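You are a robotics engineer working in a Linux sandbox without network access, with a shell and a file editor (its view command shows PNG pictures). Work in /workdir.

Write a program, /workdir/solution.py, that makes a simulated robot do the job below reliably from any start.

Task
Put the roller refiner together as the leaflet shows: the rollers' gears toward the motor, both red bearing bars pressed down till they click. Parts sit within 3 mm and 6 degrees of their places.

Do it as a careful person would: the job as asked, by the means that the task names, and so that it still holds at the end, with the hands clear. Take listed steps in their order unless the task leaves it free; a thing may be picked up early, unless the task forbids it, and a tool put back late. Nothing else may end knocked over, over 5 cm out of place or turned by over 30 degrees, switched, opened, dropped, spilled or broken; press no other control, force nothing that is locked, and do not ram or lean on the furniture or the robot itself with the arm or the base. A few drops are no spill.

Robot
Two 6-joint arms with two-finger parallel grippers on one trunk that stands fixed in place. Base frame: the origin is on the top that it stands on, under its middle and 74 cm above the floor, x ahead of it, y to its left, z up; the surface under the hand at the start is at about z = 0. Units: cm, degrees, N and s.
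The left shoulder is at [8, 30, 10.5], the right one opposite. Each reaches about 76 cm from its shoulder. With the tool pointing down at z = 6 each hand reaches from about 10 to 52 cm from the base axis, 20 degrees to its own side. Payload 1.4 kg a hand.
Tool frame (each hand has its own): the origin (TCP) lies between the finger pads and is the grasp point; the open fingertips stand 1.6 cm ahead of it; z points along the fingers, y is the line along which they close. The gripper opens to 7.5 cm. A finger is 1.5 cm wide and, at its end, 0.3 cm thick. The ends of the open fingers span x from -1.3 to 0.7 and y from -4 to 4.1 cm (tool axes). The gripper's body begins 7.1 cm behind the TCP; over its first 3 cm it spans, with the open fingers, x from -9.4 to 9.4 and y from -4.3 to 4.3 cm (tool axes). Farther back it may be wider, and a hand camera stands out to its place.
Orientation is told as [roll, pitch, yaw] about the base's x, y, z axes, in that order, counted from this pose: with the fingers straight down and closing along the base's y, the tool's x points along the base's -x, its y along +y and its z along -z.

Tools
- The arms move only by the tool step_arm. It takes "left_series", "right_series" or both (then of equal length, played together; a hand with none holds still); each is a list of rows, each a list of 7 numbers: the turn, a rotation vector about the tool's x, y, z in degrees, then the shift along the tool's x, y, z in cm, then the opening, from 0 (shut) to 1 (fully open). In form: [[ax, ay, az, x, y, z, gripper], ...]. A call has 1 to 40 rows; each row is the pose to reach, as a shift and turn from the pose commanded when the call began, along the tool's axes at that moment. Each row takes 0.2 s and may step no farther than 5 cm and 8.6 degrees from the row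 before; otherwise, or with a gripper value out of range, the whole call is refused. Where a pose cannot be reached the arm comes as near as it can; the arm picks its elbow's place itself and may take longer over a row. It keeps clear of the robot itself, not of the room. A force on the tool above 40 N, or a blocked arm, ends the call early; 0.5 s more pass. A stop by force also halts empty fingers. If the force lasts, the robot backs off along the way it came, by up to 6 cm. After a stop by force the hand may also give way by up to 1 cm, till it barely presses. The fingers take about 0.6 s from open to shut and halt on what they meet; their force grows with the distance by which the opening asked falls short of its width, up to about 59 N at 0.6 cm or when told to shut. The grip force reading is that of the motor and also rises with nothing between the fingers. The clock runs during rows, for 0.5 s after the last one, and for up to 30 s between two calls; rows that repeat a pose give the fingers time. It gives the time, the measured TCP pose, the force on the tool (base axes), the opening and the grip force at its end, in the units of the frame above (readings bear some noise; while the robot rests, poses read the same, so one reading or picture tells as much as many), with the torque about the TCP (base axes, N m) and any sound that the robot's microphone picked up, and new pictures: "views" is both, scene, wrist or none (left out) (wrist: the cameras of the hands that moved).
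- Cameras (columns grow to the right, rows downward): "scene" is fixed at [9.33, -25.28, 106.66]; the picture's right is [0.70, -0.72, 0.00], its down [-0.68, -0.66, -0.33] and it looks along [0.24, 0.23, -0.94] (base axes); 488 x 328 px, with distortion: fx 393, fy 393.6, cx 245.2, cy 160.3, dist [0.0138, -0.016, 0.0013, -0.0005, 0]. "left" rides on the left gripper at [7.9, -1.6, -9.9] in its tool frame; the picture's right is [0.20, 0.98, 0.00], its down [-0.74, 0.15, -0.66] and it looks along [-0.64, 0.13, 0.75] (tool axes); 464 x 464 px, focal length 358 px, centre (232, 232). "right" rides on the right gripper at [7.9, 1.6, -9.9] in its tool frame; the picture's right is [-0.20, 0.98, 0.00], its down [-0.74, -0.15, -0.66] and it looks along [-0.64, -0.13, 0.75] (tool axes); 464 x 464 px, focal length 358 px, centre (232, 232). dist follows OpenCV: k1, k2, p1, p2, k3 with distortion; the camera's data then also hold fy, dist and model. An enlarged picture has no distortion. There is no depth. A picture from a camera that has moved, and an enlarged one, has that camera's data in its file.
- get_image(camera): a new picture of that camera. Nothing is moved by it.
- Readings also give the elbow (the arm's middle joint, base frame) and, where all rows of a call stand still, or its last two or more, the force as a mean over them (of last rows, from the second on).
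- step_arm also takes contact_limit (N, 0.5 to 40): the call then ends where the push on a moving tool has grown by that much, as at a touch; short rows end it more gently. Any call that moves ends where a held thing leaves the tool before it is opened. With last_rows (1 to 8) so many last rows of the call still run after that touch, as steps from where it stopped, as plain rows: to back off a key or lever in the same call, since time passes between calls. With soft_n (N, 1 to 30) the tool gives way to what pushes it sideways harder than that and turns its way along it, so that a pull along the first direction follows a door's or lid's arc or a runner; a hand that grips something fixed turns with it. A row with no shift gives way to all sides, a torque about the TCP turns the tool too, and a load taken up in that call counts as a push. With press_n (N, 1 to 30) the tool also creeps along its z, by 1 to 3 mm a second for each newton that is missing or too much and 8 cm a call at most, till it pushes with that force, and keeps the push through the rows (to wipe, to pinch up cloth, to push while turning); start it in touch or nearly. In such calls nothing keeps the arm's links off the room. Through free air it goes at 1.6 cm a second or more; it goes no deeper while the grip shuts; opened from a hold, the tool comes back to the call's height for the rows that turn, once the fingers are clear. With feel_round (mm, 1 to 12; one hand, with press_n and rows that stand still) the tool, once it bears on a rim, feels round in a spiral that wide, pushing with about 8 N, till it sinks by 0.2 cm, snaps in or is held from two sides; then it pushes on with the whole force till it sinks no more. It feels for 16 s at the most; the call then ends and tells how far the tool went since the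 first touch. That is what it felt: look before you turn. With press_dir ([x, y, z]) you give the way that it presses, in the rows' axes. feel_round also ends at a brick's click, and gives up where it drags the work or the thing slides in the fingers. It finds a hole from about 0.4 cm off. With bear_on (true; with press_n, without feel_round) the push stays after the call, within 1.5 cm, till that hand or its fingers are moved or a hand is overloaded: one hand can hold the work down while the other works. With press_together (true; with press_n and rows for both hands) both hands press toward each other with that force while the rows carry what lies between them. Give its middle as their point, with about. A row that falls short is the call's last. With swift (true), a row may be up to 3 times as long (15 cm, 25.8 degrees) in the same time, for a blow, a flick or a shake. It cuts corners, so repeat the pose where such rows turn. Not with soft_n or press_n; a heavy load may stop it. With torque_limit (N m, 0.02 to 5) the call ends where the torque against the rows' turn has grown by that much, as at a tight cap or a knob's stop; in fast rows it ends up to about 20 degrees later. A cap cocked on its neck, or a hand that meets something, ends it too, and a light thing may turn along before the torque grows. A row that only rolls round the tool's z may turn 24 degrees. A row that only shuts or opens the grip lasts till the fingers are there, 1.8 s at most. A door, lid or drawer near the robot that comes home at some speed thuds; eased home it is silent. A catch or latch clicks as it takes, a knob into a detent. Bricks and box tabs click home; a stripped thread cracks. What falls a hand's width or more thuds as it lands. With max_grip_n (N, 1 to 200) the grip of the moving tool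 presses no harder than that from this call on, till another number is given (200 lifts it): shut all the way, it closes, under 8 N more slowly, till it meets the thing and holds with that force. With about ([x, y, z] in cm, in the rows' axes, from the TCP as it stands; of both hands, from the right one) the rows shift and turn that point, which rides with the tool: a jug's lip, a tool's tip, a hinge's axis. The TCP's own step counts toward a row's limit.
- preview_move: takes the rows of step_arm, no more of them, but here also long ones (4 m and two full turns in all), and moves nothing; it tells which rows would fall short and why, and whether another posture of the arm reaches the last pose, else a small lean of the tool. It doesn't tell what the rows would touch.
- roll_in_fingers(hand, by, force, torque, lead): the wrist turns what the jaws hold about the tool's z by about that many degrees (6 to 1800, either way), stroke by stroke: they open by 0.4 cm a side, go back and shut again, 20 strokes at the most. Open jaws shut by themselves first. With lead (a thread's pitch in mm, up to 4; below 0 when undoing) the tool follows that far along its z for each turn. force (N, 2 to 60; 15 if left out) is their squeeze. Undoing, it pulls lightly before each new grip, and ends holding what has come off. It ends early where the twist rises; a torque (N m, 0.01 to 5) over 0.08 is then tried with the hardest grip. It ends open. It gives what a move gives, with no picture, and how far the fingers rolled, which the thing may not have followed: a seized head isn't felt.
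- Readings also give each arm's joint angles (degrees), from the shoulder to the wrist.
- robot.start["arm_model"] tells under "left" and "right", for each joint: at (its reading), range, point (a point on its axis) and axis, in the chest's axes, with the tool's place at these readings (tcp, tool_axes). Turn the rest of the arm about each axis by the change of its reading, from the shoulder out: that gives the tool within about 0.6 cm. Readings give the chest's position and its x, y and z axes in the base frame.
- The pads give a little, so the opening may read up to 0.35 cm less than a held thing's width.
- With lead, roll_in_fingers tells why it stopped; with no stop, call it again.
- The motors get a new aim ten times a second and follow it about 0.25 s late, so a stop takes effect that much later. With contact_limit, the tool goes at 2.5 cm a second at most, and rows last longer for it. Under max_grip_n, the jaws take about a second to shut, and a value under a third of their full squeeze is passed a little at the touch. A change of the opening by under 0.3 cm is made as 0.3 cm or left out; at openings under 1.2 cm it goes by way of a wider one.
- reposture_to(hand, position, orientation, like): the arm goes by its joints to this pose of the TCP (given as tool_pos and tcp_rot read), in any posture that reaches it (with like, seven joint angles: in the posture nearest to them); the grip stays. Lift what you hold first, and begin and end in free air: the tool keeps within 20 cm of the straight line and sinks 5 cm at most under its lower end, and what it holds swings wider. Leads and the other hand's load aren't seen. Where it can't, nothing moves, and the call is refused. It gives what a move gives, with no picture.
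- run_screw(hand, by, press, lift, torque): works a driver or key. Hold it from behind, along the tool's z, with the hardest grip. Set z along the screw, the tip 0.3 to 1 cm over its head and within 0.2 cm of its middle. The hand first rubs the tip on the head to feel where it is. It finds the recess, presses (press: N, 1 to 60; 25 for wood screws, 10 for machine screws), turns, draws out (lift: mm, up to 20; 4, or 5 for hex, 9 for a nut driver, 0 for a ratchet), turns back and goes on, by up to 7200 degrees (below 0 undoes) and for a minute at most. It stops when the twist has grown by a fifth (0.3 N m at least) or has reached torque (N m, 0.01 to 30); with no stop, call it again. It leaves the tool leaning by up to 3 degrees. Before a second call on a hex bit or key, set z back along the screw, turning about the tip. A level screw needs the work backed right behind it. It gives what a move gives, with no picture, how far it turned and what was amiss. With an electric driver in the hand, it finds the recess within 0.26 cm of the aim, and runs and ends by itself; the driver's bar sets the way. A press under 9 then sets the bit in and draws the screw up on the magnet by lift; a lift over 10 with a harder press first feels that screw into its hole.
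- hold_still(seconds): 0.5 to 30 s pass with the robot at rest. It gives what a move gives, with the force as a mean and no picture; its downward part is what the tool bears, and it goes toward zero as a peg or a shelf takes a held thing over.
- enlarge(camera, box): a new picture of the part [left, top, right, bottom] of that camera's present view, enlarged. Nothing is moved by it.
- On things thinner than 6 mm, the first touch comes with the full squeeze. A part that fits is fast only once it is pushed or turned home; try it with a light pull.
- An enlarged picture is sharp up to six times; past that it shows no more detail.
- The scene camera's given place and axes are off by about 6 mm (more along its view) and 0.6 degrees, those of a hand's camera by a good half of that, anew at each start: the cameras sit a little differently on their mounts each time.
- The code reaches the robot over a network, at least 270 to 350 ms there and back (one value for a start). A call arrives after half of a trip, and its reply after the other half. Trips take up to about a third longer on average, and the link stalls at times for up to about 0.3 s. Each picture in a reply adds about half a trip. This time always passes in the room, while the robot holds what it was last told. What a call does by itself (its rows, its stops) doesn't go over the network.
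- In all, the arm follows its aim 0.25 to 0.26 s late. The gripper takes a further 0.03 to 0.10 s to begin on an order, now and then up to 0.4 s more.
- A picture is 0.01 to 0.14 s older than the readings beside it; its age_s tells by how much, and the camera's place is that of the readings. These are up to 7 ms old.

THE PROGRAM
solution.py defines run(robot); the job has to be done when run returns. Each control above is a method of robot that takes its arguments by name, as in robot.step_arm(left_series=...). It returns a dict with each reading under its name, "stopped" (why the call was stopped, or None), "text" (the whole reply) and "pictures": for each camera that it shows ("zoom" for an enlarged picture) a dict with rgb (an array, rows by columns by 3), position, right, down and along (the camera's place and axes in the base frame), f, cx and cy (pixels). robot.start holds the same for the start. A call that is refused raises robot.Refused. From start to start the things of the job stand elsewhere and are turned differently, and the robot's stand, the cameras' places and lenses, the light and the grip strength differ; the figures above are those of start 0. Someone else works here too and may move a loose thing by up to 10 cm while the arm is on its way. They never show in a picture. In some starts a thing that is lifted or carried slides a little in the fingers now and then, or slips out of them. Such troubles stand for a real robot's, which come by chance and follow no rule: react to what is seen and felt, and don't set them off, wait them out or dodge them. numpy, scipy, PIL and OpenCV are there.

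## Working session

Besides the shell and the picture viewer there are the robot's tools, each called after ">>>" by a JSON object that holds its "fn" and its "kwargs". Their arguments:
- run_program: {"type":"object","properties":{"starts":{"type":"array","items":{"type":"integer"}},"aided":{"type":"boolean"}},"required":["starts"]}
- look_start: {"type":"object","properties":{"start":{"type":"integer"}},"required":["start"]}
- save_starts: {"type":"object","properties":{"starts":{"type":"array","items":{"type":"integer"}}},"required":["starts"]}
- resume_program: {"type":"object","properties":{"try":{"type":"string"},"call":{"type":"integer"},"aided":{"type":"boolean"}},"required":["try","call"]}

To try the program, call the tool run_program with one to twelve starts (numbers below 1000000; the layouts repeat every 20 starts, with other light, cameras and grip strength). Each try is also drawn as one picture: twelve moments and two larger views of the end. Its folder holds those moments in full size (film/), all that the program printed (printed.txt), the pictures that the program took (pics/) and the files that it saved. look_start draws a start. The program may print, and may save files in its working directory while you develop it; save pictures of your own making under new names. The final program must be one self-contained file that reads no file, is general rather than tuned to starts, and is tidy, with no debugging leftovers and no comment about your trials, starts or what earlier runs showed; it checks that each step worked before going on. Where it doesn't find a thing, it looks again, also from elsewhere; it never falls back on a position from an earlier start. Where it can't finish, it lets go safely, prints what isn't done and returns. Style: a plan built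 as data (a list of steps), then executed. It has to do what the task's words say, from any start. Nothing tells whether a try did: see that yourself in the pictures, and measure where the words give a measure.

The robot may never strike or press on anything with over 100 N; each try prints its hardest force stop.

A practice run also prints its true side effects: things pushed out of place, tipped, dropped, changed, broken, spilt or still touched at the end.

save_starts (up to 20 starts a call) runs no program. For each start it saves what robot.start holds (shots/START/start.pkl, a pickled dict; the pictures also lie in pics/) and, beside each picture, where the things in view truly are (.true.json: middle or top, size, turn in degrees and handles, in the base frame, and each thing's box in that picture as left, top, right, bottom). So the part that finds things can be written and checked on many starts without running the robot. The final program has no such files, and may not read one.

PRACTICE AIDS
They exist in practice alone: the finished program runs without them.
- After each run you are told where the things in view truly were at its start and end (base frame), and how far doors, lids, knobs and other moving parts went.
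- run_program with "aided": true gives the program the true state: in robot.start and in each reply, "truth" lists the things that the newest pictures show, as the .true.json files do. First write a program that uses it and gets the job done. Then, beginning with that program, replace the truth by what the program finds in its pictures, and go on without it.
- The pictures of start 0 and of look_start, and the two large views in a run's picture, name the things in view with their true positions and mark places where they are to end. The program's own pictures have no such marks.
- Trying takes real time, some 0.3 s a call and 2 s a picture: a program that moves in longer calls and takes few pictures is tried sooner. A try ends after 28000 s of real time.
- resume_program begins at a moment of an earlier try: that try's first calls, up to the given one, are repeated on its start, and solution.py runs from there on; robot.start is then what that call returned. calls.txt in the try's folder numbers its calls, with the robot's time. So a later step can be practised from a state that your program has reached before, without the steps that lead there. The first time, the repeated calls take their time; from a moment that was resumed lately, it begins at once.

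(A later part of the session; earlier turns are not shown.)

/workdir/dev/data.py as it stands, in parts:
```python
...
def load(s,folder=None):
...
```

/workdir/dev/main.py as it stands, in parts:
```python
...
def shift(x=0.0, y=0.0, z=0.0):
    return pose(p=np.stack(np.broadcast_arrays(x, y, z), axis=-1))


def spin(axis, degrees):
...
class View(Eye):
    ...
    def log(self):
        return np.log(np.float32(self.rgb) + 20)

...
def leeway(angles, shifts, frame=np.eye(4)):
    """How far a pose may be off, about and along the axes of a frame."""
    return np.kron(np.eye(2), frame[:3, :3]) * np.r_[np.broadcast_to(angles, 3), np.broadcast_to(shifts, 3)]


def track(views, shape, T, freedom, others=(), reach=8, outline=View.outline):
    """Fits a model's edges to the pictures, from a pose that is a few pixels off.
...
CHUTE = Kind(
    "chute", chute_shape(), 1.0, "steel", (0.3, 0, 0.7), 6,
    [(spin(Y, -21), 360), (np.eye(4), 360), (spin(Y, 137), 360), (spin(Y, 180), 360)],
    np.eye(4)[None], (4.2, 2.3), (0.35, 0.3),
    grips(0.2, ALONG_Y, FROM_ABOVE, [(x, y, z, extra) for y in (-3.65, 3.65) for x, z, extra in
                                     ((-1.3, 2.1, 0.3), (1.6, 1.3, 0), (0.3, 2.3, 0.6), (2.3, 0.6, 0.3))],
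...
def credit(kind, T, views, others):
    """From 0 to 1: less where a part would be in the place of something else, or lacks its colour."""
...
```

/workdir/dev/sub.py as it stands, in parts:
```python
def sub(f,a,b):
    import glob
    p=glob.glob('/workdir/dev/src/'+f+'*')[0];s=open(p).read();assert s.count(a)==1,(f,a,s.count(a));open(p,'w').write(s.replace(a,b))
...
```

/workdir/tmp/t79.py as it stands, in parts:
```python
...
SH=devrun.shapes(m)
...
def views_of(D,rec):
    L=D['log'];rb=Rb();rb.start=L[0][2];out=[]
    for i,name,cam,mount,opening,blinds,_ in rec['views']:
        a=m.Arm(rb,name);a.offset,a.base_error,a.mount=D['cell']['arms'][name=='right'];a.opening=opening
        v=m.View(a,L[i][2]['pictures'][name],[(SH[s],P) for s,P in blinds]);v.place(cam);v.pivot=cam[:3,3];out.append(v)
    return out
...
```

```bash
cd /workdir && cat dev/src/55_parts.py
```

```text
# ------------------------------------------------------------------- parts

@dataclass(eq=False)
class Grip:
    """The tool's pose in a part's frame, the width between the pads, and what it costs to choose it."""
    tool: np.ndarray
    width: float
    cost: float = 0.0


def grips(width, closing, approach, points, cost=0.0, pitches=(-35, -20, 0, 20, 35)):
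    """Grips whose pads meet the part at (x, y, z, extra cost), leaning about the closing line."""
    axes = [np.c_[np.cross(y, approach), y, approach] for y in (np.array(closing), -np.array(closing))]
    return [Grip(pose(R, point) @ spin(Y, pitch) @ shift(z=PAD - TIP), width, cost + extra)
            for *point, extra in points for R in axes for pitch in pitches]


@dataclass(eq=False)
class Kind:
    """What is known of a kind of part.

    paint, patch, patch_size: its telling colour, and where and how wide that is on it.
    rests: how it may lie, each with the turn after which it looks the same.
    alike: the turns that leave it as it is.
    gates: the heights over its seat at which it is about to enter something.
    play: how far beside and above its seat it may be seen and still count as in it.
    echoes: the moves after which much of it looks the same.
    """
    name: str
    shape: Shape
    weight: float
    paint: str
    patch: tuple
    patch_size: float
    rests: list
    alike: np.ndarray
    gates: tuple
    play: tuple
    grips: list
    echoes: tuple = ()

    def more_grips(self):
        """Grips that lean a little differently, for a part that lies awkwardly."""
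        pad = shift(z=TIP - PAD)
        return [Grip(grip.tool @ pad @ spin(Y, pitch) @ inv(pad), grip.width, grip.cost + 0.5)
                for grip in self.grips for pitch in (-10, -5, 5, 10)]


ALONG_X, ALONG_Y, ALONG_Z, FROM_ABOVE = (1, 0, 0), (0, 1, 0), (0, 0, 1), (0, 0, -1)
END_FOR_END = spin(Z, np.array([0, 180]))
PAN = Kind(
    "pan", pan_shape(), 1.4, "steel", (0, 0, 0.8), 8, [(np.eye(4), 180)], END_FOR_END, (7.3, 1.0), (0.22, 0.35),
    grips(0.1, ALONG_X, FROM_ABOVE, [(8.45, y, 1.2, abs(y) / 3) for y in (0, -1.5, 1.5)])
    + grips(0.1, ALONG_Y, FROM_ABOVE, [(x, 3.62, 1, 1) for x in (0, -4, 4)]))
ROLLER = Kind(
    "roller", roller_shape(), 4.2, "brass", (5.5, 0, 0), 3, [(np.eye(4), 360)],
    spin(X, np.arange(0, 360, 7.5)), (4.9, 3.4), (0.35, 0.35),
    grips(4, ALONG_Y, FROM_ABOVE, [(x, 0, 0, abs(x - 0.4) / 2) for x in (0.4, -0.6, 1.4)]))
BAR = Kind(
    "bar", bar_shape(), 0.3, "red", (0, 0, 0.3), 10,
    [(spin(X, 90), 360), (np.eye(4), 180), (spin(X, 180), 180)], END_FOR_END, (3.1,), (0.35, 0.9),
    grips(1.2, ALONG_Y, FROM_ABOVE, [(x, 0, 0.6, abs(x)) for x in (0, -1.2, 1.2)])
    + grips(1.1, ALONG_Z, ALONG_Y, [(x, -0.2, 0.55, abs(x) / 8) for x in (-2.05, 2.05, -5.8, 5.8)])
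    + grips(1.2, ALONG_Y, ALONG_Z, [(x, 0, 0.45, 1) for x in (-2.05, 2.05, -5.8, 5.8)])
    + grips(1.1, ALONG_X, ALONG_Y, [(x, -0.15, -1.25, 4) for x in (-4.1, 4.1)]),
    echoes=(shift(x=-SLOT_PITCH), shift(x=SLOT_PITCH)))
HOPPER = Kind(
    "hopper", hopper_shape(), 0.5, "blue", (0, 0, 2.2), 6,
    [(np.eye(4), 180), (spin(Y, 63), 360), (spin(Y, 180), 180), (spin(X, 80), 360)],
    END_FOR_END, (2.0,), (0.35, 0.3),
    grips(5.4, ALONG_X, FROM_ABOVE, [(0, y, 3.4, abs(y) / 2) for y in (0, -1.2, 1.2)])
    + grips(0.3, ALONG_Y, FROM_ABOVE, [(x, 3.35, 3.6, 1.5) for x in (0, -1.2, 1.2)],
            pitches=(-50, -35, -20, 0, 20, 35, 50))
    + grips(0.3, ALONG_X, FROM_ABOVE, [(2.55, y, 3.5, 1.5) for y in (0, -1.8, 1.8)])
    + grips(7, ALONG_Y, ALONG_X, [(-1.7, 0, 3.2, 2)], pitches=np.arange(-75, 76, 15))
    + grips(5.4, ALONG_X, ALONG_Y, [(0, -2.2, 3.4, 2)]))
CHUTE = Kind(
    "chute", chute_shape(), 1.0, "steel", (0.3, 0, 0.7), 6,
    [(spin(Y, -21), 360), (np.eye(4), 360), (spin(Y, 137), 360), (spin(Y, 180), 360)],
    np.eye(4)[None], (4.2, 2.3), (0.35, 0.3),
    grips(0.2, ALONG_Y, FROM_ABOVE, [(x, y, z, extra) for y in (-3.65, 3.65) for x, z, extra in
                                     ((-1.3, 2.1, 0.3), (1.6, 1.3, 0), (0.3, 2.3, 0.6), (2.3, 0.6, 0.3))],
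          pitches=(-50, -35, -20, 0, 20, 35, 50)),
    echoes=(shift(0.35, 0, -0.1) @ spin(Z, 180) @ spin(Y, -43),))

# Shut fingertips just over the middle of a bar.
PRESSES = [grip for closing in (ALONG_X, ALONG_Y) for grip in grips(0, closing, FROM_ABOVE, [(0, 0, 2.2, 0)])]


@dataclass(eq=False)
class Part:
    """One part. Its pose is None while it is lost or in a hand; its seat is set once it sits.

    last: its pose when it got lost; tries: how often the present grip was tried.
    """
    kind: Kind
    pose: np.ndarray = None
    seat: np.ndarray = None
    last: np.ndarray = None
    tries: int = 0


def patches(kind, views, points, taken):
    """The places on a grid where a kind's paint stands out most, one by one."""
    paint, count = mosaic(views, lambda view: view.paint(kind.paint), points)
    paint *= np.sqrt(np.minimum(count / 3, 1))
    for shape, T in taken:
        for height in (0, carry(T, [shape.middle])[0, Z]):
            paint[shape.distance(carry(inv(T), points * (1, 1, 0) + (0, 0, height)), 1) < 0.7] = 0
    width = 0.35 * kind.patch_size / (points[1, 0, X] - points[0, 0, X])
    amount = cv2.GaussianBlur(paint, (0, 0), width) - 0.8 * cv2.GaussianBlur(paint, (0, 0), 2.5 * width)
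    while amount.max() > 0.025:
        place = points[np.unravel_index(amount.argmax(), amount.shape)]
        amount[norm(points - place, axis=-1) < 1.5 + 0.5 * kind.patch_size] = 0
        yield place


def credit(kind, T, views, others):
    """From 0 to 1: less where a part would be in the place of something else, or lacks its colour."""
    shape, share = kind.shape, 1.0
    if any(other is shape and apart(T, P, shape.middle)[0] < 1 for other, P in others):
        return 0.0
    if kind.paint == "steel":
        points = shape.middle + shape.half * box(*[np.linspace(-0.8, 0.8, 9)] * 3)
        points = carry(T, points[shape.distance(points) < 0.3])
        share = np.concatenate([[0]] + [sample(view.paint("steel"), view.pixels(points)[None])[0]
                                        [view.shows(points, others)] for view in views]).mean()
    sunk = -clearance([(shape, T)], others + [(TABLE, shift(z=-0.3))], 0)
    return np.clip(2 - 2.5 * sunk, 0, 1) * min(0.3 + 1.5 * share, 1)


def best_echo(kind, fit, views, others):
    """A fit, or else one of its echoes, where the views clearly favour that."""
    if not kind.echoes:
        return fit
    own, *echoes = (track(views, kind.shape, fit.pose @ echo, leeway(0.8, 0.15), others)
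                    for echo in (np.eye(4), *kind.echoes))
    best = max(echoes, key=lambda echo: echo.worth)
    return best if best.worth > 1.1 * max(own.worth, fit.worth, FAINT) else fit


def recognise(kind, place, floor, views, others):
    """The best fit of a part that rests at about a height, with its patch of paint near a place."""
    def merit(view):
        eye = view.camera[:3, 3]
        shown = view.shows(place + box((-3, 0, 3), (-3, 0, 3), [0]) * kind.shape.radius / 5, others)
        return shown.mean() ** 2 * (eye[Z] - place[Z]) / norm(eye - place) ** 2

    views = [view for view in sorted(views, key=merit, reverse=True)[:4] if merit(view) > 0.002]
    fits = []
    for view in views[:2]:
        scale = view.focal / norm(view.camera[:3, 3] - place)
        step = min(np.degrees(9 / (scale * kind.shape.radius)), 15)
        for rest, period in kind.rests:
            lift = floor - carry(rest, kind.shape.corners)[:, Z].min()
            patch = carry(rest, [kind.patch])[0]
            poses = (shift(*place[:2], lift) @ spin(Z, np.arange(0, period, step)) @ shift(*-patch[:2]) @ rest)
            for T in search([view], kind.shape, poses, 3.5 * scale, others, 3):
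                fits.append(track([view], kind.shape, T, leeway((6, 6, 5), 1), others))
    fits = [best_echo(kind, track(views, kind.shape, fit.pose, leeway(4, 0.6), others), views, others)
            for fit in sorted(fits, key=lambda fit: -fit.worth)[:8]]
    for fit in fits:
        fit.credit = credit(kind, fit.pose, views, others)
    return max(fits, key=lambda fit: fit.worth, default=Fit(np.eye(4)))
```

```bash
cd /workdir && cat tmp/t79.py; echo ------; cat tmp/t81.py; echo ------; cat tmp/t86.py; echo -----; cat dev/src/65_survey.py
```

```text
import sys,pickle,glob,numpy as np,main as m,devrun
SH=devrun.shapes(m)
class Rb:pass
def views_of(D,rec):
    L=D['log'];rb=Rb();rb.start=L[0][2];out=[]
    for i,name,cam,mount,opening,blinds,_ in rec['views']:
        a=m.Arm(rb,name);a.offset,a.base_error,a.mount=D['cell']['arms'][name=='right'];a.opening=opening
        v=m.View(a,L[i][2]['pictures'][name],[(SH[s],P) for s,P in blinds]);v.place(cam);v.pivot=cam[:3,3];out.append(v)
    return out
if __name__=='__main__':
  stats={}
  for f in sorted(glob.glob('runs/031_start*/log.pkl')):
    D=pickle.load(open(f,'rb'));n=0
    for k,rec in enumerate(D['recs']):
        if rec['shape']!='BAR' or rec['worth']<4:continue
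        if rec['tag']=='gauge':
            n+=1
            if n%3:continue
        V=views_of(D,rec);O=[(SH[s],P) for s,P in rec['others']]
        w=[m.track(V,m.BAR.shape,rec['pose']@m.shift(x=d),m.leeway(0.8,0.15),O).worth for d in(0,-4.1,4.1)]
        bad=f[14:17]=='325' and 347<=V[0].index*0+max(x[0] for x in rec['views'])<766 if False else f[14:17]=='325' and 340<=max(x[0] for x in rec['views'])<766
        stats.setdefault((bad,rec['tag']),[]).append(max(w[1:])/max(w[0],1))
  for key,v in sorted(stats.items()):print(key,len(v),np.round(np.percentile(v,[0,10,50,90,97,100]),2))
------
import pickle,glob,numpy as np,main as m
from t79 import *
np.set_printoptions(precision=2,suppress=True,linewidth=200)
flip=m.spin(2,180)@m.spin(1,-43)
ECH=[m.shift(0.35,0,-0.1)@flip,m.shift(-0.3,0,0.1)@flip]
stats={}
for f in sorted(glob.glob('runs/031_start*/log.pkl')):
    D=pickle.load(open(f,'rb'));n=0
    for k,rec in enumerate(D['recs']):
        if rec['shape']!='CHUTE' or rec['worth']<4:continue
        if rec['tag']=='gauge':
            n+=1
            if n%3:continue
        V=views_of(D,rec);O=[(SH[s],P) for s,P in rec['others']]
        w=[m.track(V,m.CHUTE.shape,rec['pose']@d,m.leeway(0.8,0.15),O).worth for d in[np.eye(4)]+ECH]
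        w2=[m.track(V,m.CHUTE.shape,rec['pose']@d,m.leeway(2,0.3),O).worth for d in[np.eye(4)]+ECH]
        bad=f[14:17]=='315' and 47<=k<=326 and (k==47 or k>=210)
        if bad:print(k,rec['tag'],np.array(w),np.array(w2))
        stats.setdefault((bad,rec['tag']),[]).append([w[1]/max(w[0],1),w[2]/max(w[0],1),w2[1]/max(w2[0],1),w2[2]/max(w2[0],1)])
for key,v in sorted(stats.items()):print(key,len(v));print(np.percentile(v,[0,10,50,90,97,100],axis=0).T)
------
import pickle,numpy as np,main as m
from t79 import *
np.set_printoptions(precision=2,suppress=True,linewidth=200)
D=pickle.load(open('runs/035_start375/log.pkl','rb'))
R=D['recs'];good=R[258]['pose']
for k,r in enumerate(R[:257]):
    if r['shape']=='CHUTE' and r['worth']>7:
        E=m.inv(r['pose'])@good;V=views_of(D,r);O=[(SH[s],P) for s,P in r['others']]
        g=m.track(V,m.CHUTE.shape,good,m.leeway(4,0.6),O);g.credit=m.credit(m.CHUTE,g.pose,V,O)
        print(k,round(r['worth'],1),'true pose worth',round(g.worth,1),'credit',round(g.credit,2),[v[0] for v in r['views']],'x',E[:3,0],'z',E[:3,2],'p',E[:3,3],'up',r['pose'][2,:3])
-----


# ---------------------------------------------------------- finding things

def survey(cell):
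    """Calibrates the cameras and arms on the refiner, and finds the leaflet and the parts."""
    cell.refiner = None
    for arm in cell.arms:
        arm.resync(arm.solve(shift(z=2) @ arm.tool()))
        cell.park(arm)
    views = cell.scan(work_area(), 2)
    guesses = find_board(views)
    target = np.mean([carry(T, [REFINER.middle])[0] for T in guesses], axis=0)
    close = [view for arm in cell.arms[::-1] for view in cell.look_at(arm, target, (24, 36), 5)]
    views += close
    for arm in cell.arms:
        calibrate_mount(arm, [view for view in views if view.arm is arm])
    for reach in (70, 20):
        for view in close:
            view.update()
        fits, guess = max((([sight_refiner(view, T, reach) for view in close], T) for T in guesses),
                          key=lambda entry: sum(fit.score for fit in entry[0]))
        sightings = [(view, inv(view.camera) @ fit.pose) for view, fit in zip(close, fits) if fit.score > 0.25]
        if min(sum(view.arm is arm for view, _ in sightings) for arm in cell.arms) < 3:
            raise Setback("the refiner isn't seen well")
        guesses = [calibrate(cell.arms, sightings, guess)]
    for view in views:
        view.update()
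    cell.refiner, foot = guesses[0], find_leaflet(views, guesses[0])
    cell.leaflet = (BACKDROP, cell.refiner @ shift(x=18.5)) if foot is None else (LEAFLET, foot)
    cell.parts = [Part(kind) for kind in (ROLLER, ROLLER, ROLLER, BAR, BAR, HOPPER, PAN, CHUTE)]
    for part in cell.parts:
        part.pose = spot(cell, part, views)


def nearest_first(cell, point):
    return cell.arms if point[Y] > 0 else cell.arms[::-1]


def places_for(cell, part, views):
    """Where a part may lie, each with the height that it would rest at: as it last did, on the table, on top."""
    kind, others = part.kind, cell.scenery(part)[2:]
    if part.last is not None:
        yield carry(part.last, [kind.patch])[0], carry(part.last, kind.shape.corners)[:, Z].min()
    table = grid((-14, cell.refiner[X, 3] + 25), (-72, 54), 0.5, 3.5 if kind is ROLLER else 1.8)
    on_top = grid(*(cell.refiner[:2, 3:] + (-16, 16)), 0.5, WALL_TOP + 2)
    for area, floor, count in ((table, 0.7, 8), (on_top, WALL_TOP + 0.7, 2)):
        for place in itertools.islice(patches(kind, views, area, others), count):
            yield place, floor


def spot(cell, part, views):
    """The pose of a part, or None. Where the views leave a doubt, a closer look decides."""
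    kind, others, doubtful = part.kind, cell.scenery(part), []
    for place, floor in places_for(cell, part, views):
        fit = recognise(kind, place, floor, views, others)
        if fit.worth > SURE:
            return fit.pose
        if fit.worth > FAINT / 2:
            doubtful.append((fit, floor))
    for fit, floor in sorted(doubtful, key=lambda entry: -entry[0].worth)[:3]:
        place = carry(fit.pose, [kind.patch])[0]
        close = next(filter(None, (cell.look_at(arm, place, (22, 30), 2) for arm in nearest_first(cell, place))), [])
        fit = recognise(kind, place, floor, views + close, others)
        if fit.worth > LIKELY:
            return fit.pose
    return None


def find(cell, part):
    """Looks for a lost part round where it last was, and then everywhere."""
    area = work_area(rear=-10)
    near = [] if part.last is None else [area[norm(area[:, :2] - part.last[:2, 3], axis=1) < 15]]
    for points in near + [area]:
        if part.pose is None and len(points):
            part.pose = spot(cell, part, cell.scan(points, 2))


def lose(part, T):
    part.pose, part.seat, part.last = None, None, T


def sight_part(views, part, T, others):
    """The fit of a part that the last of some close views should show about at a pose.

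    Its turn is known better in the other hand than where it lies.
    """
    doubt = 0.6 if part.pose is None else 2
    turns = pose(p=T[:3, 3]) @ spin(Z, doubt * np.array([0, -2.5, 2.5])) @ pose(T[:3, :3])
    fit = sight(views[-1], part.kind.shape, turns, 30, leeway(doubt, 0.3), others)
    if len(views) > 1:
        both = max((track(views, part.kind.shape, guess, leeway(doubt, 0.3), others) for guess in (T, fit.pose)),
                   key=lambda fit: fit.worth)
        return both if both.score > 0.7 * fit.score else fit
    return fit


def centred(hold, aligned):
    """A hold, in line with one in which the pads have pulled the part into their middle."""
    off = inv(aligned) @ hold
    return aligned @ shift(off[X, 3], 0, off[Z, 3]) @ spin(Y, turn_of(off)[Y])


def pinched(view, shape, T):
    """From 0 to 1: how well both pads of the view's hand touch a part at a pose."""
    pads = box([0], (-view.opening / 2, view.opening / 2), np.linspace(-1, TIP, 10))
    gap = shape.distance(carry(inv(T) @ view.tool, pads)).reshape(2, -1).min(1).max()
    return np.clip(2 - gap / 0.4, 0.1, 1)


def refit(views, shape, guesses, others, hold=None):
    """Fits a part near the first guess; a looser fit counts only where the views clearly favour it.

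    With a hold, the first view's hand has the part, which is the less likely the farther it has slid.
    A thick part stays in line with the pads, so one view alone only tells how it has slid and swung.
    """
    tool, turns, shifts = views[0].tool, 1, 1
    if hold is not None and len(views) == 1 and views[0].opening > 0.8:
        guesses = [tool @ inv(centred(inv(T) @ tool, hold)) for T in guesses]
        turns, shifts = np.array([(0.15, 1, 0.15), (1, 0.15, 1)])
    near = track(views, shape, guesses[0], leeway(0.8 * turns, 0.12 * shifts, tool), others, 6)
    loose = [track(views, shape, T, leeway(2.5 * turns, 0.35 * shifts, tool), others, 14) for T in guesses]
    for fit in [near] + loose:
        if hold is not None and fit.seen:
            T = fit.seen[views[0]]
            slide = norm(carry(tool @ inv(hold), shape.corners) - carry(T, shape.corners), axis=1)
            fit.credit = pinched(views[0], shape, T) / (1 + 0.15 * slide.mean() ** 2)
    far = max(loose, key=lambda fit: fit.worth)
    return far if far.worth > near.worth + 0.5 else near


def slid(views, shape, hold, others):
    """The poses that best suit a part, had it slid between the pads of the first view's hand."""
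    pad = shift(z=TIP - PAD)
    x, z, pitch = box(np.linspace(-1.4, 1.4, 5), np.linspace(-0.7, 2.1, 5), np.arange(-24, 25, 4)).T
    poses = views[0].tool @ pad @ spin(Y, pitch) @ shift(x, 0, z) @ inv(hold @ pad)
    return search(views, shape, [T for T in poses if pinched(views[0], shape, T) > 0.5], 12, others, 4)


def seat_error(kind, T, seat):
    """How far a pose is beside and off the height of a seat, and the angle to the nearest alike pose."""
    error = np.subtract(*carry(np.array([T, seat]), [kind.shape.middle])[:, 0])
    return np.array([norm(error[:2]), abs(error[Z]), apart(seat @ kind.alike, T)[1].min()])


def is_in(kind, T, seat):
    return (seat_error(kind, T, seat) < (*kind.play, 4.5)).all()


def anchored(cell, views):
    """The views, with their cameras placed by the refiner as surely as they show it."""
    views, loads = list(views), [load for arm in cell.arms for load in arm.solids()[4:]]
    for view in views:
        view.give, view.pivot = leeway(0.5, 0.25), carry(cell.refiner, [REFINER.middle])[0]
        fit = sight(view, REFINER, [cell.refiner], 14, view.give, cell.lying() + loads)
        if fit.worth > LIKELY:
            view.place(cell.refiner @ inv(fit.pose) @ view.camera)
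            view.give = np.linalg.cholesky(fit.doubt @ fit.doubt.T + leeway(0.05, 0.025) ** 2)
    return views


def gauge(cell, part, views, guesses, hold=None):
    """The fit of a part on or over the refiner. Depth is unsure, so poses along each view are tried too."""
    fit, others = Fit(guesses[0]), cell.scenery(part)
    for view in views[:2] + views[:1]:
        ray = unit(guesses[-1][:3, 3] - view.camera[:3, 3])
        guesses = guesses + [shift(*depth * ray) @ guesses[-1] for depth in (-0.5, 0.5)]
        fit, before = refit(views, part.kind.shape, guesses, others, hold), fit
        if fit.worth < before.worth + 0.3:
            break
        guesses = [fit.pose]
    return best_echo(part.kind, max(fit, before, key=lambda fit: fit.worth), views, others)


def sits(cell, part, seat, eyes=()):
    """Whether a part that lies about at a seat is in it. Where there is a doubt, more views decide."""
    goal, views = cell.refiner @ seat, anchored(cell, map(cell.picture, eyes))
    middle = carry(goal, [part.kind.shape.middle])[0]
    for arm in [None] + nearest_first(cell, middle):
        if arm:
            views += anchored(cell, cell.look_at(arm, middle, (20, 28), 2))
        fit = gauge(cell, part, views, [part.pose])
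        if len(views) > 1 and fit.worth > FAINT and is_in(part.kind, fit.pose, goal):
            part.pose, part.seat = goal, seat
            return True
    lose(part, goal)
    if fit.worth > LIKELY:
        part.pose = fit.pose
    return False
```

```bash
cd /workdir && cat > tmp/t87.py <<'EOF'
import pickle,glob,numpy as np,main as m
from t79 import *
np.set_printoptions(precision=2,suppress=True,linewidth=200)
E2=m.shift(0.45,0,0.15)@m.spin(1,180)
stats={}
for f in sorted(glob.glob('runs/035_start*/log.pkl')):
    D=pickle.load(open(f,'rb'));n=0
    for k,rec in enumerate(D['recs']):
        if rec['shape']!='CHUTE' or rec['worth']<4:continue
        if rec['tag']=='gauge':
            n+=1
            if n%4:continue
        V=views_of(D,rec);O=[(SH[s],P) for s,P in rec['others']]
        fits=[m.track(V,m.CHUTE.shape,rec['pose']@d,m.leeway(0.8,0.15),O) for d in[np.eye(4),E2]]
        w=[x.worth for x in fits];c=[m.credit(m.CHUTE,x.pose,V,O) for x in fits]
        print(f[14:17],k,rec['tag'],round(rec['worth'],1),np.array(w),np.array(c),'up',rec['pose'][2,:3],rec['pose'][:3,3])
EOF
PYTHONPATH=$PYTHONPATH:tmp ./py tmp/t87.py
```

```text
315 37 recognise 9.7 [13.83  4.04] [0.7  0.56] up [ 0.02 -0.01  1.  ] [ 33.33 -33.98   2.63]
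315 45 recognise 10.0 [15.57  8.14] [0.64 0.42] up [ 0.03 -0.02  1.  ] [ 33.36 -33.79   2.71]
315 207 sight_part 10.7 [10.72  7.71] [1.   0.92] up [ 0.02 -0.02  1.  ] [ 33.11 -33.94   2.79]
315 208 sight_part 16.9 [16.94 11.47] [1.   0.82] up [ 0.01 -0.01  1.  ] [ 33.16 -33.9    2.8 ]
315 209 refit 13.3 [13.39  4.81] [0.97 0.77] up [ 0.01 -0.01  1.  ] [ 33.19 -33.78   2.77]
315 210 refit 12.6 [12.56  5.54] [1. 1.] up [ 0.01 -0.01  1.  ] [ 33.22 -33.71   8.74]
315 220 gauge 15.4 [15.35  3.98] [0.79 0.67] up [0. 0. 1.] [ 25.44 -10.56   7.82]
335 37 recognise 9.5 [13.75  8.54] [0.67 0.05] up [ 0.04 -0.02  1.  ] [ 33.27 -34.03   2.55]
335 46 recognise 11.8 [16.49 11.49] [0.71 0.69] up [ 0.02 -0.01  1.  ] [ 33.37 -33.8    2.76]
335 216 sight_part 10.4 [10.45  6.39] [0.71 0.63] up [ 0.01 -0.01  1.  ] [ 33.27 -33.92   2.81]
335 217 sight_part 18.2 [18.18 11.03] [0.72 0.73] up [ 0.01 -0.01  1.  ] [ 33.32 -33.88   2.84]
335 218 refit 16.3 [16.41  8.93] [0.64 0.71] up [ 0.01 -0.01  1.  ] [ 33.41 -33.78   2.76]
335 219 refit 15.3 [15.37  7.07] [1. 1.] up [0.01 0.   1.  ] [ 33.43 -33.75   8.78]
335 229 gauge 16.6 [16.51  7.34] [0.87 0.72] up [-0.  0.  1.] [ 25.42 -10.68   7.83]
355 39 recognise 8.4 [14.03  8.6 ] [0.59 0.67] up [ 0.02 -0.02  1.  ] [ 33.48 -34.03   2.85]
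355 48 recognise 12.1 [17.69  8.69] [0.68 0.87] up [ 0.02 -0.01  1.  ] [ 33.54 -33.77   2.79]
355 205 sight_part 11.8 [11.81  7.4 ] [0.86 0.62] up [ 0.01 -0.01  1.  ] [ 33.4  -33.82   2.9 ]
355 206 sight_part 18.3 [18.32 10.99] [0.92 0.73] up [ 0.01 -0.01  1.  ] [ 33.45 -33.74   2.93]
355 207 refit 14.8 [14.82  7.65] [0.91 0.72] up [ 0.01 -0.02  1.  ] [ 33.54 -33.68   2.91]
355 208 refit 13.9 [13.8   7.36] [1. 1.] up [ 0.01 -0.02  1.  ] [ 33.52 -33.56   8.68]
355 218 gauge 15.3 [15.25  7.38] [0.91 0.84] up [0.03 0.01 1.  ] [ 25.58 -10.88   7.71]
375 38 recognise 9.8 [11.95  2.83] [0.83 0.74] up [0.04 0.   1.  ] [ 33.78 -33.85   2.75]
375 39 recognise 7.3 [7.46 5.7 ] [0.85 0.  ] up [0.24 0.   0.97] [ 33.67 -33.93   2.2 ]
375 48 recognise 9.0 [10.22 14.88] [0.88 0.62] up [-0.03  0.03 -1.  ] [ 33.76 -34.12   3.2 ]
375 234 recognise 10.0 [ 9.75 11.89] [0.92 0.6 ] up [-0.02 -0.01 -1.  ] [ 33.9  -34.02   3.14]
375 235 recognise 7.7 [11.45  8.74] [0.67 0.74] up [ 0.03 -0.    1.  ] [ 33.88 -33.53   2.73]
375 236 recognise 7.7 [11.46  8.75] [0.68 0.74] up [ 0.03 -0.    1.  ] [ 33.88 -33.53   2.73]
375 237 recognise 7.7 [11.47  8.69] [0.67 0.73] up [ 0.03 -0.    1.  ] [ 33.88 -33.54   2.73]
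375 240 recognise 7.4 [ 8.71 11.53] [0.71 0.69] up [-0.04 -0.01 -1.  ] [ 33.78 -34.02   2.95]
375 244 recognise 9.6 [11.45 14.08] [0.77 0.63] up [-0.03 -0.02 -1.  ] [ 33.77 -34.1    2.95]
375 245 recognise 8.8 [13.91  7.  ] [0.63 0.86] up [0.03 0.   1.  ] [ 33.68 -33.88   2.74]
375 246 recognise 9.9 [13.83  4.42] [0.67 0.53] up [0.05 0.01 1.  ] [ 33.72 -33.87   2.62]
375 248 recognise 8.8 [13.91  7.  ] [0.63 0.86] up [0.03 0.   1.  ] [ 33.68 -33.88   2.74]
375 252 recognise 8.9 [13.9  7. ] [0.63 0.86] up [0.03 0.   1.  ] [ 33.67 -33.88   2.74]
375 256 recognise 10.1 [17.32  9.6 ] [0.58 0.8 ] up [ 0.02 -0.    1.  ] [ 33.7  -33.89   2.85]
375 257 sight_part 11.6 [11.55  6.45] [1.   0.69] up [ 0.01 -0.01  1.  ] [ 33.36 -33.51   2.83]
375 258 sight_part 16.8 [16.77  9.69] [1.  0.8] up [ 0.01 -0.    1.  ] [ 33.36 -33.59   2.83]
375 259 refit 11.3 [11.29  4.86] [1.  0.7] up [ 0. -0.  1.] [ 33.42 -33.55   2.78]
375 260 refit 11.4 [11.46  6.89] [1. 1.] up [ 0.   -0.01  1.  ] [ 33.43 -33.51   8.75]
375 270 gauge 12.7 [11.96  5.24] [0.82 0.74] up [-0.01 -0.    1.  ] [ 25.45 -10.44   9.72]
395 37 recognise 7.5 [12.56  7.86] [0.59 0.67] up [ 0.03 -0.01  1.  ] [ 33.52 -33.66   2.73]
395 43 recognise 6.0 [6.84 0.15] [0.89 0.  ] up [-0.04  0.04  1.  ] [ 41.37 -72.59   1.12]
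395 46 recognise 10.2 [16.3   9.95] [0.62 0.81] up [ 0.02 -0.01  1.  ] [ 33.58 -33.57   2.78]
395 210 sight_part 10.9 [10.91  6.38] [1.   0.81] up [ 0.01 -0.01  1.  ] [ 33.14 -33.53   2.85]
395 211 sight_part 17.4 [17.56  8.56] [1.   0.88] up [ 0.01 -0.01  1.  ] [ 33.15 -33.45   2.85]
395 212 refit 12.3 [12.22  7.48] [1. 1.] up [ 0.01 -0.01  1.  ] [ 33.15 -33.37   2.83]
395 213 refit 11.9 [11.85  7.56] [1. 1.] up [ 0.   -0.01  1.  ] [ 33.17 -33.23   8.85]
395 223 gauge 16.0 [15.93  6.28] [0.81 0.77] up [ 0. -0.  1.] [ 25.64 -10.53   9.74]
395 235 gauge 14.2 [12.8   6.82] [0.81 0.77] up [-0.01  0.    1.  ] [ 25.39 -10.33   9.88]
395 247 gauge 13.5 [13.11  6.93] [0.87 1.  ] up [-0.  0.  1.] [ 25.46 -10.48   5.34]
411 47 recognise 12.4 [12.29  7.  ] [1. 0.] up [0.23 0.04 0.97] [ 42.05 -42.43   0.39]
411 204 sight_part 10.3 [10.3   5.46] [1. 0.] up [0.24 0.04 0.97] [ 42.07 -41.99   0.45]
411 205 sight_part 17.5 [17.39  7.91] [1. 0.] up [0.24 0.04 0.97] [ 42.1  -41.99   0.49]
411 206 refit 12.1 [12.06  4.67] [1. 0.] up [0.24 0.03 0.97] [ 42.13 -41.83   0.44]
411 207 refit 13.4 [13.33  7.35] [1. 1.] up [0.24 0.03 0.97] [ 42.09 -41.71   8.04]
411 217 gauge 16.5 [16.54  9.19] [1. 1.] up [-0.03 -0.01  1.  ] [ 35.32 -10.89   9.81]
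414 37 recognise 13.1 [13.12  9.05] [1. 0.] up [0.29 0.13 0.95] [ 46.31 -61.27   1.1 ]
414 208 sight_part 11.2 [10.93  7.81] [1. 0.] up [0.3  0.13 0.95] [ 46.24 -61.4    1.21]
414 209 sight_part 18.4 [18.49  9.4 ] [1. 0.] up [0.3  0.13 0.95] [ 46.28 -61.35   1.22]
414 210 refit 14.0 [14.09  7.17] [1. 0.] up [0.3  0.12 0.95] [ 46.31 -61.32   1.14]
414 211 refit 11.6 [11.59  8.15] [1. 1.] up [0.3  0.12 0.95] [ 46.42 -61.53   8.55]
414 221 gauge 13.5 [13.52  6.24] [1. 1.] up [-0.  0.  1.] [ 35.34 -30.61   7.93]
415 37 recognise 13.0 [13.32  6.17] [0.97 0.46] up [ 0.02 -0.02  1.  ] [ 33.19 -33.7    2.68]
415 221 sight_part 10.8 [10.93  7.06] [0.97 0.7 ] up [ 0.01 -0.01  1.  ] [ 33.1  -33.82   2.82]
415 222 sight_part 18.2 [18.46 10.42] [0.97 0.62] up [ 0.01 -0.01  1.  ] [ 33.15 -33.74   2.84]
415 223 refit 13.8 [13.55  6.41] [0.99 0.7 ] up [ 0.   -0.01  1.  ] [ 33.17 -33.68   2.78]
415 224 refit 13.3 [13.31  4.17] [1. 1.] up [-0.   -0.01  1.  ] [ 33.26 -33.6    8.88]
415 234 gauge 15.4 [14.26  4.44] [0.63 0.61] up [-0.01 -0.01  1.  ] [ 25.3  -10.59   9.9 ]
415 246 gauge 15.8 [14.63  5.95] [0.65 0.65] up [ 0.01 -0.    1.  ] [ 25.3  -10.44   8.01]
```

```bash
cd /workdir && PYTHONPATH=$PYTHONPATH:dev python3 - <<'EOF'
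from sub import *
sub('55',"echoes=(shift(0.35, 0, -0.1) @ spin(Z, 180) @ spin(Y, -43),))","echoes=(shift(0.35, 0, -0.1) @ spin(Z, 180) @ spin(Y, -43), shift(0.45, 0, 0.15) @ spin(Y, 180)))")
EOF
./py -c "import main"; cp dev/main.py solution.py; awk 'length>120' solution.py; wc solution.py; cp -r dev/src dev/src_ctx12a; cp solution.py dev/solution_final2.py; cat dev/src/80_skills.py dev/src/90_plan.py
```

```text
  2182  13052 103873 solution.py


# ------------------------------------------------------------------ skills

HOVER, TRIES_PER_GRIP = 2.6, 3
SEARCH = [(0, 0), (0, 0), (0.2, 0), (-0.2, 0), (0, 0.2), (0, -0.2)]
CLICK_FORCES = (20, 27, 33)


def close_in(cell, arm, part, T, grip):
    """Steers an open hand onto a part by its camera, from where it stands backed off, and shuts it."""
    arm.way_out, lying, views, others = arm.tool(), part.pose is not None, [], cell.scenery(part)
    for tolerance in (0.25, 0.1):
        views.append(cell.picture(arm))
        views[-1].give *= 0.4
        fit = sight_part(views, part, T, others)
        if lying:
            fit = best_echo(part.kind, fit, views, others)
        distance, angle = apart(T, fit.pose, grip.tool[:3, 3])
        if fit.worth < (FAINT if distance < 0.7 else LIKELY):
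            lose(part, T)
            raise Setback(f"the {part.kind.name} isn't where it was")
        T = fit.pose
        if lying:
            part.pose = T
            if distance > 1.2 or angle > 8:
                raise Setback(f"the {part.kind.name} lies a little differently")
        arm.settle(T @ grip.tool @ shift(z=-HOVER), tolerance)
    arm.approach(T @ grip.tool)
    opening, hold = arm.jaws, centred(inv(T) @ arm.tool(), grip.tool)
    arm.set_jaws(0)
    view = cell.picture(arm)
    fit = refit([view], part.kind.shape, [view.tool @ inv(hold)], others, hold)
    if not arm.grips(grip.width) or fit.worth < FAINT:
        arm.set_jaws(opening)
        raise Setback(f"the fingers didn't close on the {part.kind.name} as they should")
    arm.load, arm.hold = part, Grip(inv(fit.pose) @ view.tool, grip.width)
    part.pose, part.seat, part.tries = None, None, 0


def check_hold(cell, arm):
    """Looks whether the load has slid in the fingers."""
    view, part = cell.picture(arm), arm.load
    if not arm.grips(arm.hold.width):
        raise Setback(f"the {part.kind.name} has slipped")
    shape, hold, others = part.kind.shape, arm.hold.tool, cell.scenery()
    fit = refit([view], shape, [view.tool @ inv(hold)] + slid([view], shape, hold, others), others, hold)
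    fit = best_echo(part.kind, fit, [view], others)
    if fit.worth > FAINT:
        arm.hold = Grip(inv(fit.pose) @ view.tool, arm.hold.width)


def pick_up(cell, pick):
    part, arm, grip, stance = pick.part, pick.arm, pick.grip, pick.site.stance(pick.arm, pick.grip)
    cell.park(cell.other(arm))
    arm.jaws, part.pose = stance.opening, stance.pose
    with cell.risking(arm, arm.solve(part.pose @ grip.tool)):
        cell.travel(arm, arm.solve(back_off(part.pose @ grip.tool)))
        close_in(cell, arm, part, part.pose, grip)
    arm.way_out = shift(z=pick.site.lift) @ arm.tool()
    arm.withdraw()
    check_hold(cell, arm)


def hand_over(cell, giver, meeting):
    """Passes a part to the other hand."""
    part, taker, grip = giver.load, cell.other(giver), Grip(meeting.tool, meeting.grip.width)
    cell.park(taker)
    with cell.risking(giver, meeting.posture):
        cell.travel(giver, meeting.posture)
        check_hold(cell, giver)
        T, taker.jaws = giver.tool() @ inv(giver.hold.tool), openings(grip)[0]
        cell.travel(taker, taker.solve(T @ grip.tool @ shift(z=-MEETING_BACK)))
        close_in(cell, taker, part, T, grip)
    giver.load, giver.way_out, taker.way_out = None, giver.tool() @ shift(z=-MEETING_BACK), None
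    giver.relax()
    giver.set_jaws(openings(giver.hold)[0])
    giver.withdraw()
    cell.park(giver)
    check_hold(cell, taker)


class Insertion:
    """Lowers a held part onto its seat, gate by gate, as the cameras of both arms see it."""

    def __init__(self, cell, arm, site):
        self.cell, self.arm, self.part, self.kind, self.lift = cell, arm, arm.load, arm.load.kind, site.lift
        self.stance, self.hold = site.stance(arm, arm.hold), arm.hold.tool
        self.seat, self.eyes, self.worth = shift(z=-0.6 * self.kind.play[1]) @ self.stance.pose, [arm], 0

    def tool_at(self, height, aside=(0, 0)):
        return shift(*aside, height) @ self.seat @ self.hold

    def measure(self):
        """The part's pose. The hold is reckoned from it, which takes in what the arm reads wrongly."""
        cell, arm = self.cell, self.arm
        views = anchored(cell, map(cell.picture, self.eyes))
        T, own, before = arm.tool() @ inv(self.hold), views[0], arm.hold
        fit = gauge(cell, self.part, views, [T, own.tool @ inv(before.tool)], before.tool)
        if not 0 < 0.8 * self.worth < fit.worth:
            guesses = slid(views, self.kind.shape, before.tool, cell.scenery())[::-1]
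            other = gauge(cell, self.part, views, [fit.pose] + guesses, before.tool)
            fit = other if other.worth > min(0.8 * self.worth, 2 * fit.worth) else fit
        if fit.worth < FAINT:
            if not self.worth:
                raise Setback(f"the {self.kind.name} isn't seen well over the refiner")
            return T
        self.hold, self.worth = inv(fit.pose) @ arm.tool(), max(self.worth, fit.worth)
        arm.hold = Grip(inv(fit.seen[own]) @ own.tool, before.width)
        if (np.array(apart(before.tool, arm.hold.tool)) > (1, 7)).any():
            raise Setback(f"the {self.kind.name} has slid in the fingers")
        return fit.pose

    def offsets(self, tool):
        """How far the part's corners are from where a pose of the tool would have them."""
        corners = carry(inv(self.hold), self.kind.shape.corners)
        return carry(self.arm.tool(), corners) - carry(tool, corners)

    def line_up(self, height, aside):
        for _ in range(3):
            self.measure()
            off = np.abs(self.offsets(self.tool_at(height, aside)) * (1, 1, 0.4)).max()
            if off > 0.1:
                self.arm.settle(self.tool_at(height, aside), 0.06)
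            if off < 0.4:
                return

    def lower(self, high, low, aside):
        """Lines the part up and goes down in short steps; tells whether nothing held it up."""
        self.line_up(high, aside)
        self.arm.way_out = self.tool_at(self.lift)
        for height in np.linspace(high, low, int((high - low) / 1.1) + 2)[1:]:
            self.arm.approach(self.tool_at(height, aside))
            if self.offsets(self.tool_at(height))[:, Z].max() > 0.5:
                return False
        return True

    def pass_gate(self, high, low):
        """Gets from one height to the next; where the part is held up, tries a little to the side."""
        for aside in SEARCH:
            if self.lower(high, low, aside):
                return
            self.arm.approach(self.tool_at(high))
        raise Setback(f"the {self.kind.name} doesn't go in")

    def land(self, high):
        """Sets the part down from the last gate; where it drifts off the middle, tries against the drift."""
        for aside in SEARCH:
            for share in (0.6, 0.7, 0.8, 1):
                self.lower(high, -0.3, aside)
                T = self.measure()
                beside, above, _ = seat_error(self.kind, T, self.seat)
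                if is_in(self.kind, T, self.seat) and beside < share * self.kind.play[0]:
                    return
                self.arm.approach(self.tool_at(high))
                if above > self.kind.play[1]:
                    break
                aside = aside - 0.6 * np.clip((T - self.seat)[:2, 3], -0.3, 0.3)
        raise Setback(f"the {self.kind.name} doesn't go in")

    def run(self):
        cell, arm, gates = self.cell, self.arm, self.kind.gates
        cell.park(cell.other(arm))
        cell.travel(arm, arm.solve(self.tool_at(self.lift)))
        arm.settle(self.tool_at(self.lift), 0.3)
        way = np.array([self.tool_at(self.lift), self.tool_at(gates[0]), self.tool_at(0), back_off(self.tool_at(0))])
        self.eyes += cell.watch(arm, self.kind.shape, self.hold, way[1:3] @ inv(self.hold), way)
        for high, low in zip((self.lift, *gates), gates):
            self.pass_gate(high, low)
        self.land(gates[-1])


def let_go(arm, T, opening):
    """Leaves the load at the pose where it rests, and backs out."""
    arm.load.pose, arm.load, arm.way_out = T, None, back_off(arm.tool())
    arm.relax()
    arm.set_jaws(opening)
    arm.withdraw()


def set_down(cell):
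    """Lays what a hand holds on a free spot."""
    arm = cell.holder()
    if arm:
        site = free_site(cell, arm)
        if site is None:
            raise Setback(f"there is no free spot for the {arm.load.kind.name}")
        stance = site.stance(arm, arm.hold)
        cell.park(cell.other(arm))
        arm.way_out = None
        cell.travel(arm, arm.solve(shift(z=site.lift) @ stance.pose @ arm.hold.tool))
        check_hold(cell, arm)
        arm.way_out = arm.tool()
        arm.approach(shift(z=-0.2) @ stance.pose @ arm.hold.tool)
        let_go(arm, stance.pose, stance.opening)


def recover(cell):
    """Brings the arms into free air, and notes a part that has left the fingers."""
    for arm in cell.arms:
        if arm.load and arm.opening < max(arm.hold.width - 0.45, 0.08):
            lose(arm.load, arm.tool() @ inv(arm.hold.tool))
            arm.load = None
        arm.relax()
        if not arm.load and arm.jaws == 0:
            arm.set_jaws(arm.opening + 1.5)
        arm.withdraw()
        arm.resync(arm.q)


def fetch(cell, parts, seat):
    """Picks up the one of some parts that is easiest to bring to a seat."""
    pick = min((plan_pick(cell, part, seat) for part in parts), key=lambda pick: pick.cost)
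    if pick.arm is None:
        for part in parts:
            lose(part, part.pose)
        raise Setback(f"there is no way to grip the {parts[0].kind.name}")
    pick_up(cell, pick)


def seat_load(cell, seat):
    """Sets the held part into its seat, with the other hand if that one does it better."""
    arm = cell.holder()
    part, site, meeting = arm.load, seat_site(cell, arm.load, seat), Meeting()
    part.tries += 1
    if part.tries <= TRIES_PER_GRIP and site.stance(arm, arm.hold).cost > HAND_OVER_COST + 12:
        meeting = plan_meeting(cell, arm, arm.hold, part.kind, site.options(cell.other(arm), part.kind.grips))
    if meeting.cost < site.stance(arm, arm.hold).cost:
        hand_over(cell, arm, meeting)
        arm = cell.other(arm)
    if site.stance(arm, arm.hold).pose is None or part.tries > TRIES_PER_GRIP:
        set_down(cell)
        raise Setback(f"the {part.kind.name} needs a new grip")
    insertion = Insertion(cell, arm, site)
    with cell.risking(arm, arm.solve(insertion.tool_at(0))):
        insertion.run()
    let_go(arm, insertion.seat, insertion.stance.opening)
    if not sits(cell, part, seat, insertion.eyes):
        raise Setback(f"the {part.kind.name} doesn't sit right")


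def fit_part(cell, kind, seat):
    """Gets a part of that kind into a seat, unless one is there already."""
    if cell.seated(seat):
        return
    if not cell.holder():
        parts = [part for part in cell.parts if part.kind is kind and part.seat is None]
        for part in parts:
            find(cell, part)
        parts = [part for part in parts if part.pose is not None]
        for part in parts:
            if (seat_error(kind, part.pose, cell.refiner @ seat) < (1, 1, 10)).all() and sits(cell, part, seat):
                return
        if not parts or any(part.pose is None for part in parts):
            raise Setback(f"the {kind.name} isn't to be seen")
        fetch(cell, parts, seat)
    seat_load(cell, seat)


def press(cell, arm, tool):
    """Presses down with shut fingertips from a pose just over something, harder each time, till it clicks."""
    clicks, arm.jaws = arm.clicks, 0
    cell.park(cell.other(arm))
    cell.travel(arm, arm.solve(back_off(tool)))
    arm.way_out = arm.tool()
    arm.settle(shift(z=0.5) @ tool, 0.2)
    tool = arm.tool() @ inv(anchored(cell, [cell.picture(arm)])[0].tool) @ tool
    arm.settle(shift(z=0.3) @ tool, 0.1)
    arm.approach(shift(z=-0.7) @ tool)
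    arm.relax()
    for force in CLICK_FORCES:
        if arm.clicks == clicks:
            arm.push(force)
    arm.withdraw()
    return arm.clicks > clicks


def click_bar(cell, seat):
    """Presses on the middle of a bar. It may have clicked already as it was set in."""
    fit_part(cell, BAR, seat)
    bar = cell.seated(seat)
    site = Site(cell, bar, bar.pose)
    options = [(cost, arm, grip) for arm in cell.arms for cost, grip in site.options(arm, PRESSES)]
    if not options:
        raise Setback("there is no way to press the bar")
    _, arm, grip = min(options, key=lambda option: option[0])
    tool = site.stance(arm, grip).pose @ grip.tool
    with cell.risking(arm, arm.solve(tool)):
        if not press(cell, arm, tool):
            bars = sum(part.kind is BAR and part.seat is not None for part in cell.parts)
            if not sits(cell, bar, seat, [arm]) or sum(arm.clicks for arm in cell.arms) < bars:
                raise Setback("the bar hasn't clicked")


def clear_hands(cell):
    for arm in cell.arms:
        cell.park(arm)


# -------------------------------------------------------------------- plan

ACROSS = spin(Z, 90)
BACK_BAR, FRONT_BAR = (shift(x=x, z=WALL_TOP) @ ACROSS for x in (WALL_X, -WALL_X))
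PLAN = [
    ("look over the table", survey, ()),
    ("set the pan between the walls", fit_part, (PAN, shift(z=1.3) @ ACROSS)),
    ("lay a roller into the slots on the chute's side", fit_part, (ROLLER, shift(y=-SLOT_PITCH, z=5.6))),
    ("lay a roller into the middle slots", fit_part, (ROLLER, shift(z=5.6))),
    ("lay a roller into the last slots", fit_part, (ROLLER, shift(y=SLOT_PITCH, z=5.6))),
    ("set a bar on the motor's wall", fit_part, (BAR, BACK_BAR)),
    ("press that bar till it clicks", click_bar, (BACK_BAR,)),
    ("set a bar on the front wall", fit_part, (BAR, FRONT_BAR)),
    ("press that bar till it clicks", click_bar, (FRONT_BAR,)),
    ("set the hopper on the tall pins", fit_part, (HOPPER, shift(y=SLOT_PITCH / 2, z=7.75) @ ACROSS)),
    ("set the chute on the low pins", fit_part, (CHUTE, shift(y=-9.2, z=4.6) @ inv(ACROSS))),
    ("take the hands away", clear_hands, ()),
]
ATTEMPTS = 24


def carry_out(cell, action, arguments):
    """Does a step, trying again after each setback; tells whether it is done."""
    for attempt in range(ATTEMPTS):
        try:
            if attempt:
                recover(cell)
            action(cell, *arguments)
            return True
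        except (Setback, cell.robot.Refused, np.linalg.LinAlgError) as setback:
            print("  setback:", setback)
    return False


def run(robot):
    cell = Cell(robot)
    for k, (text, action, arguments) in enumerate(PLAN):
        print("Step:", text)
        if not carry_out(cell, action, arguments):
            for action in (recover, set_down, clear_hands):
                carry_out(cell, action, ())
            print("Not done:", "; ".join(step[0] for step in PLAN[k:]))
            return
    print("The refiner is put together.")
```

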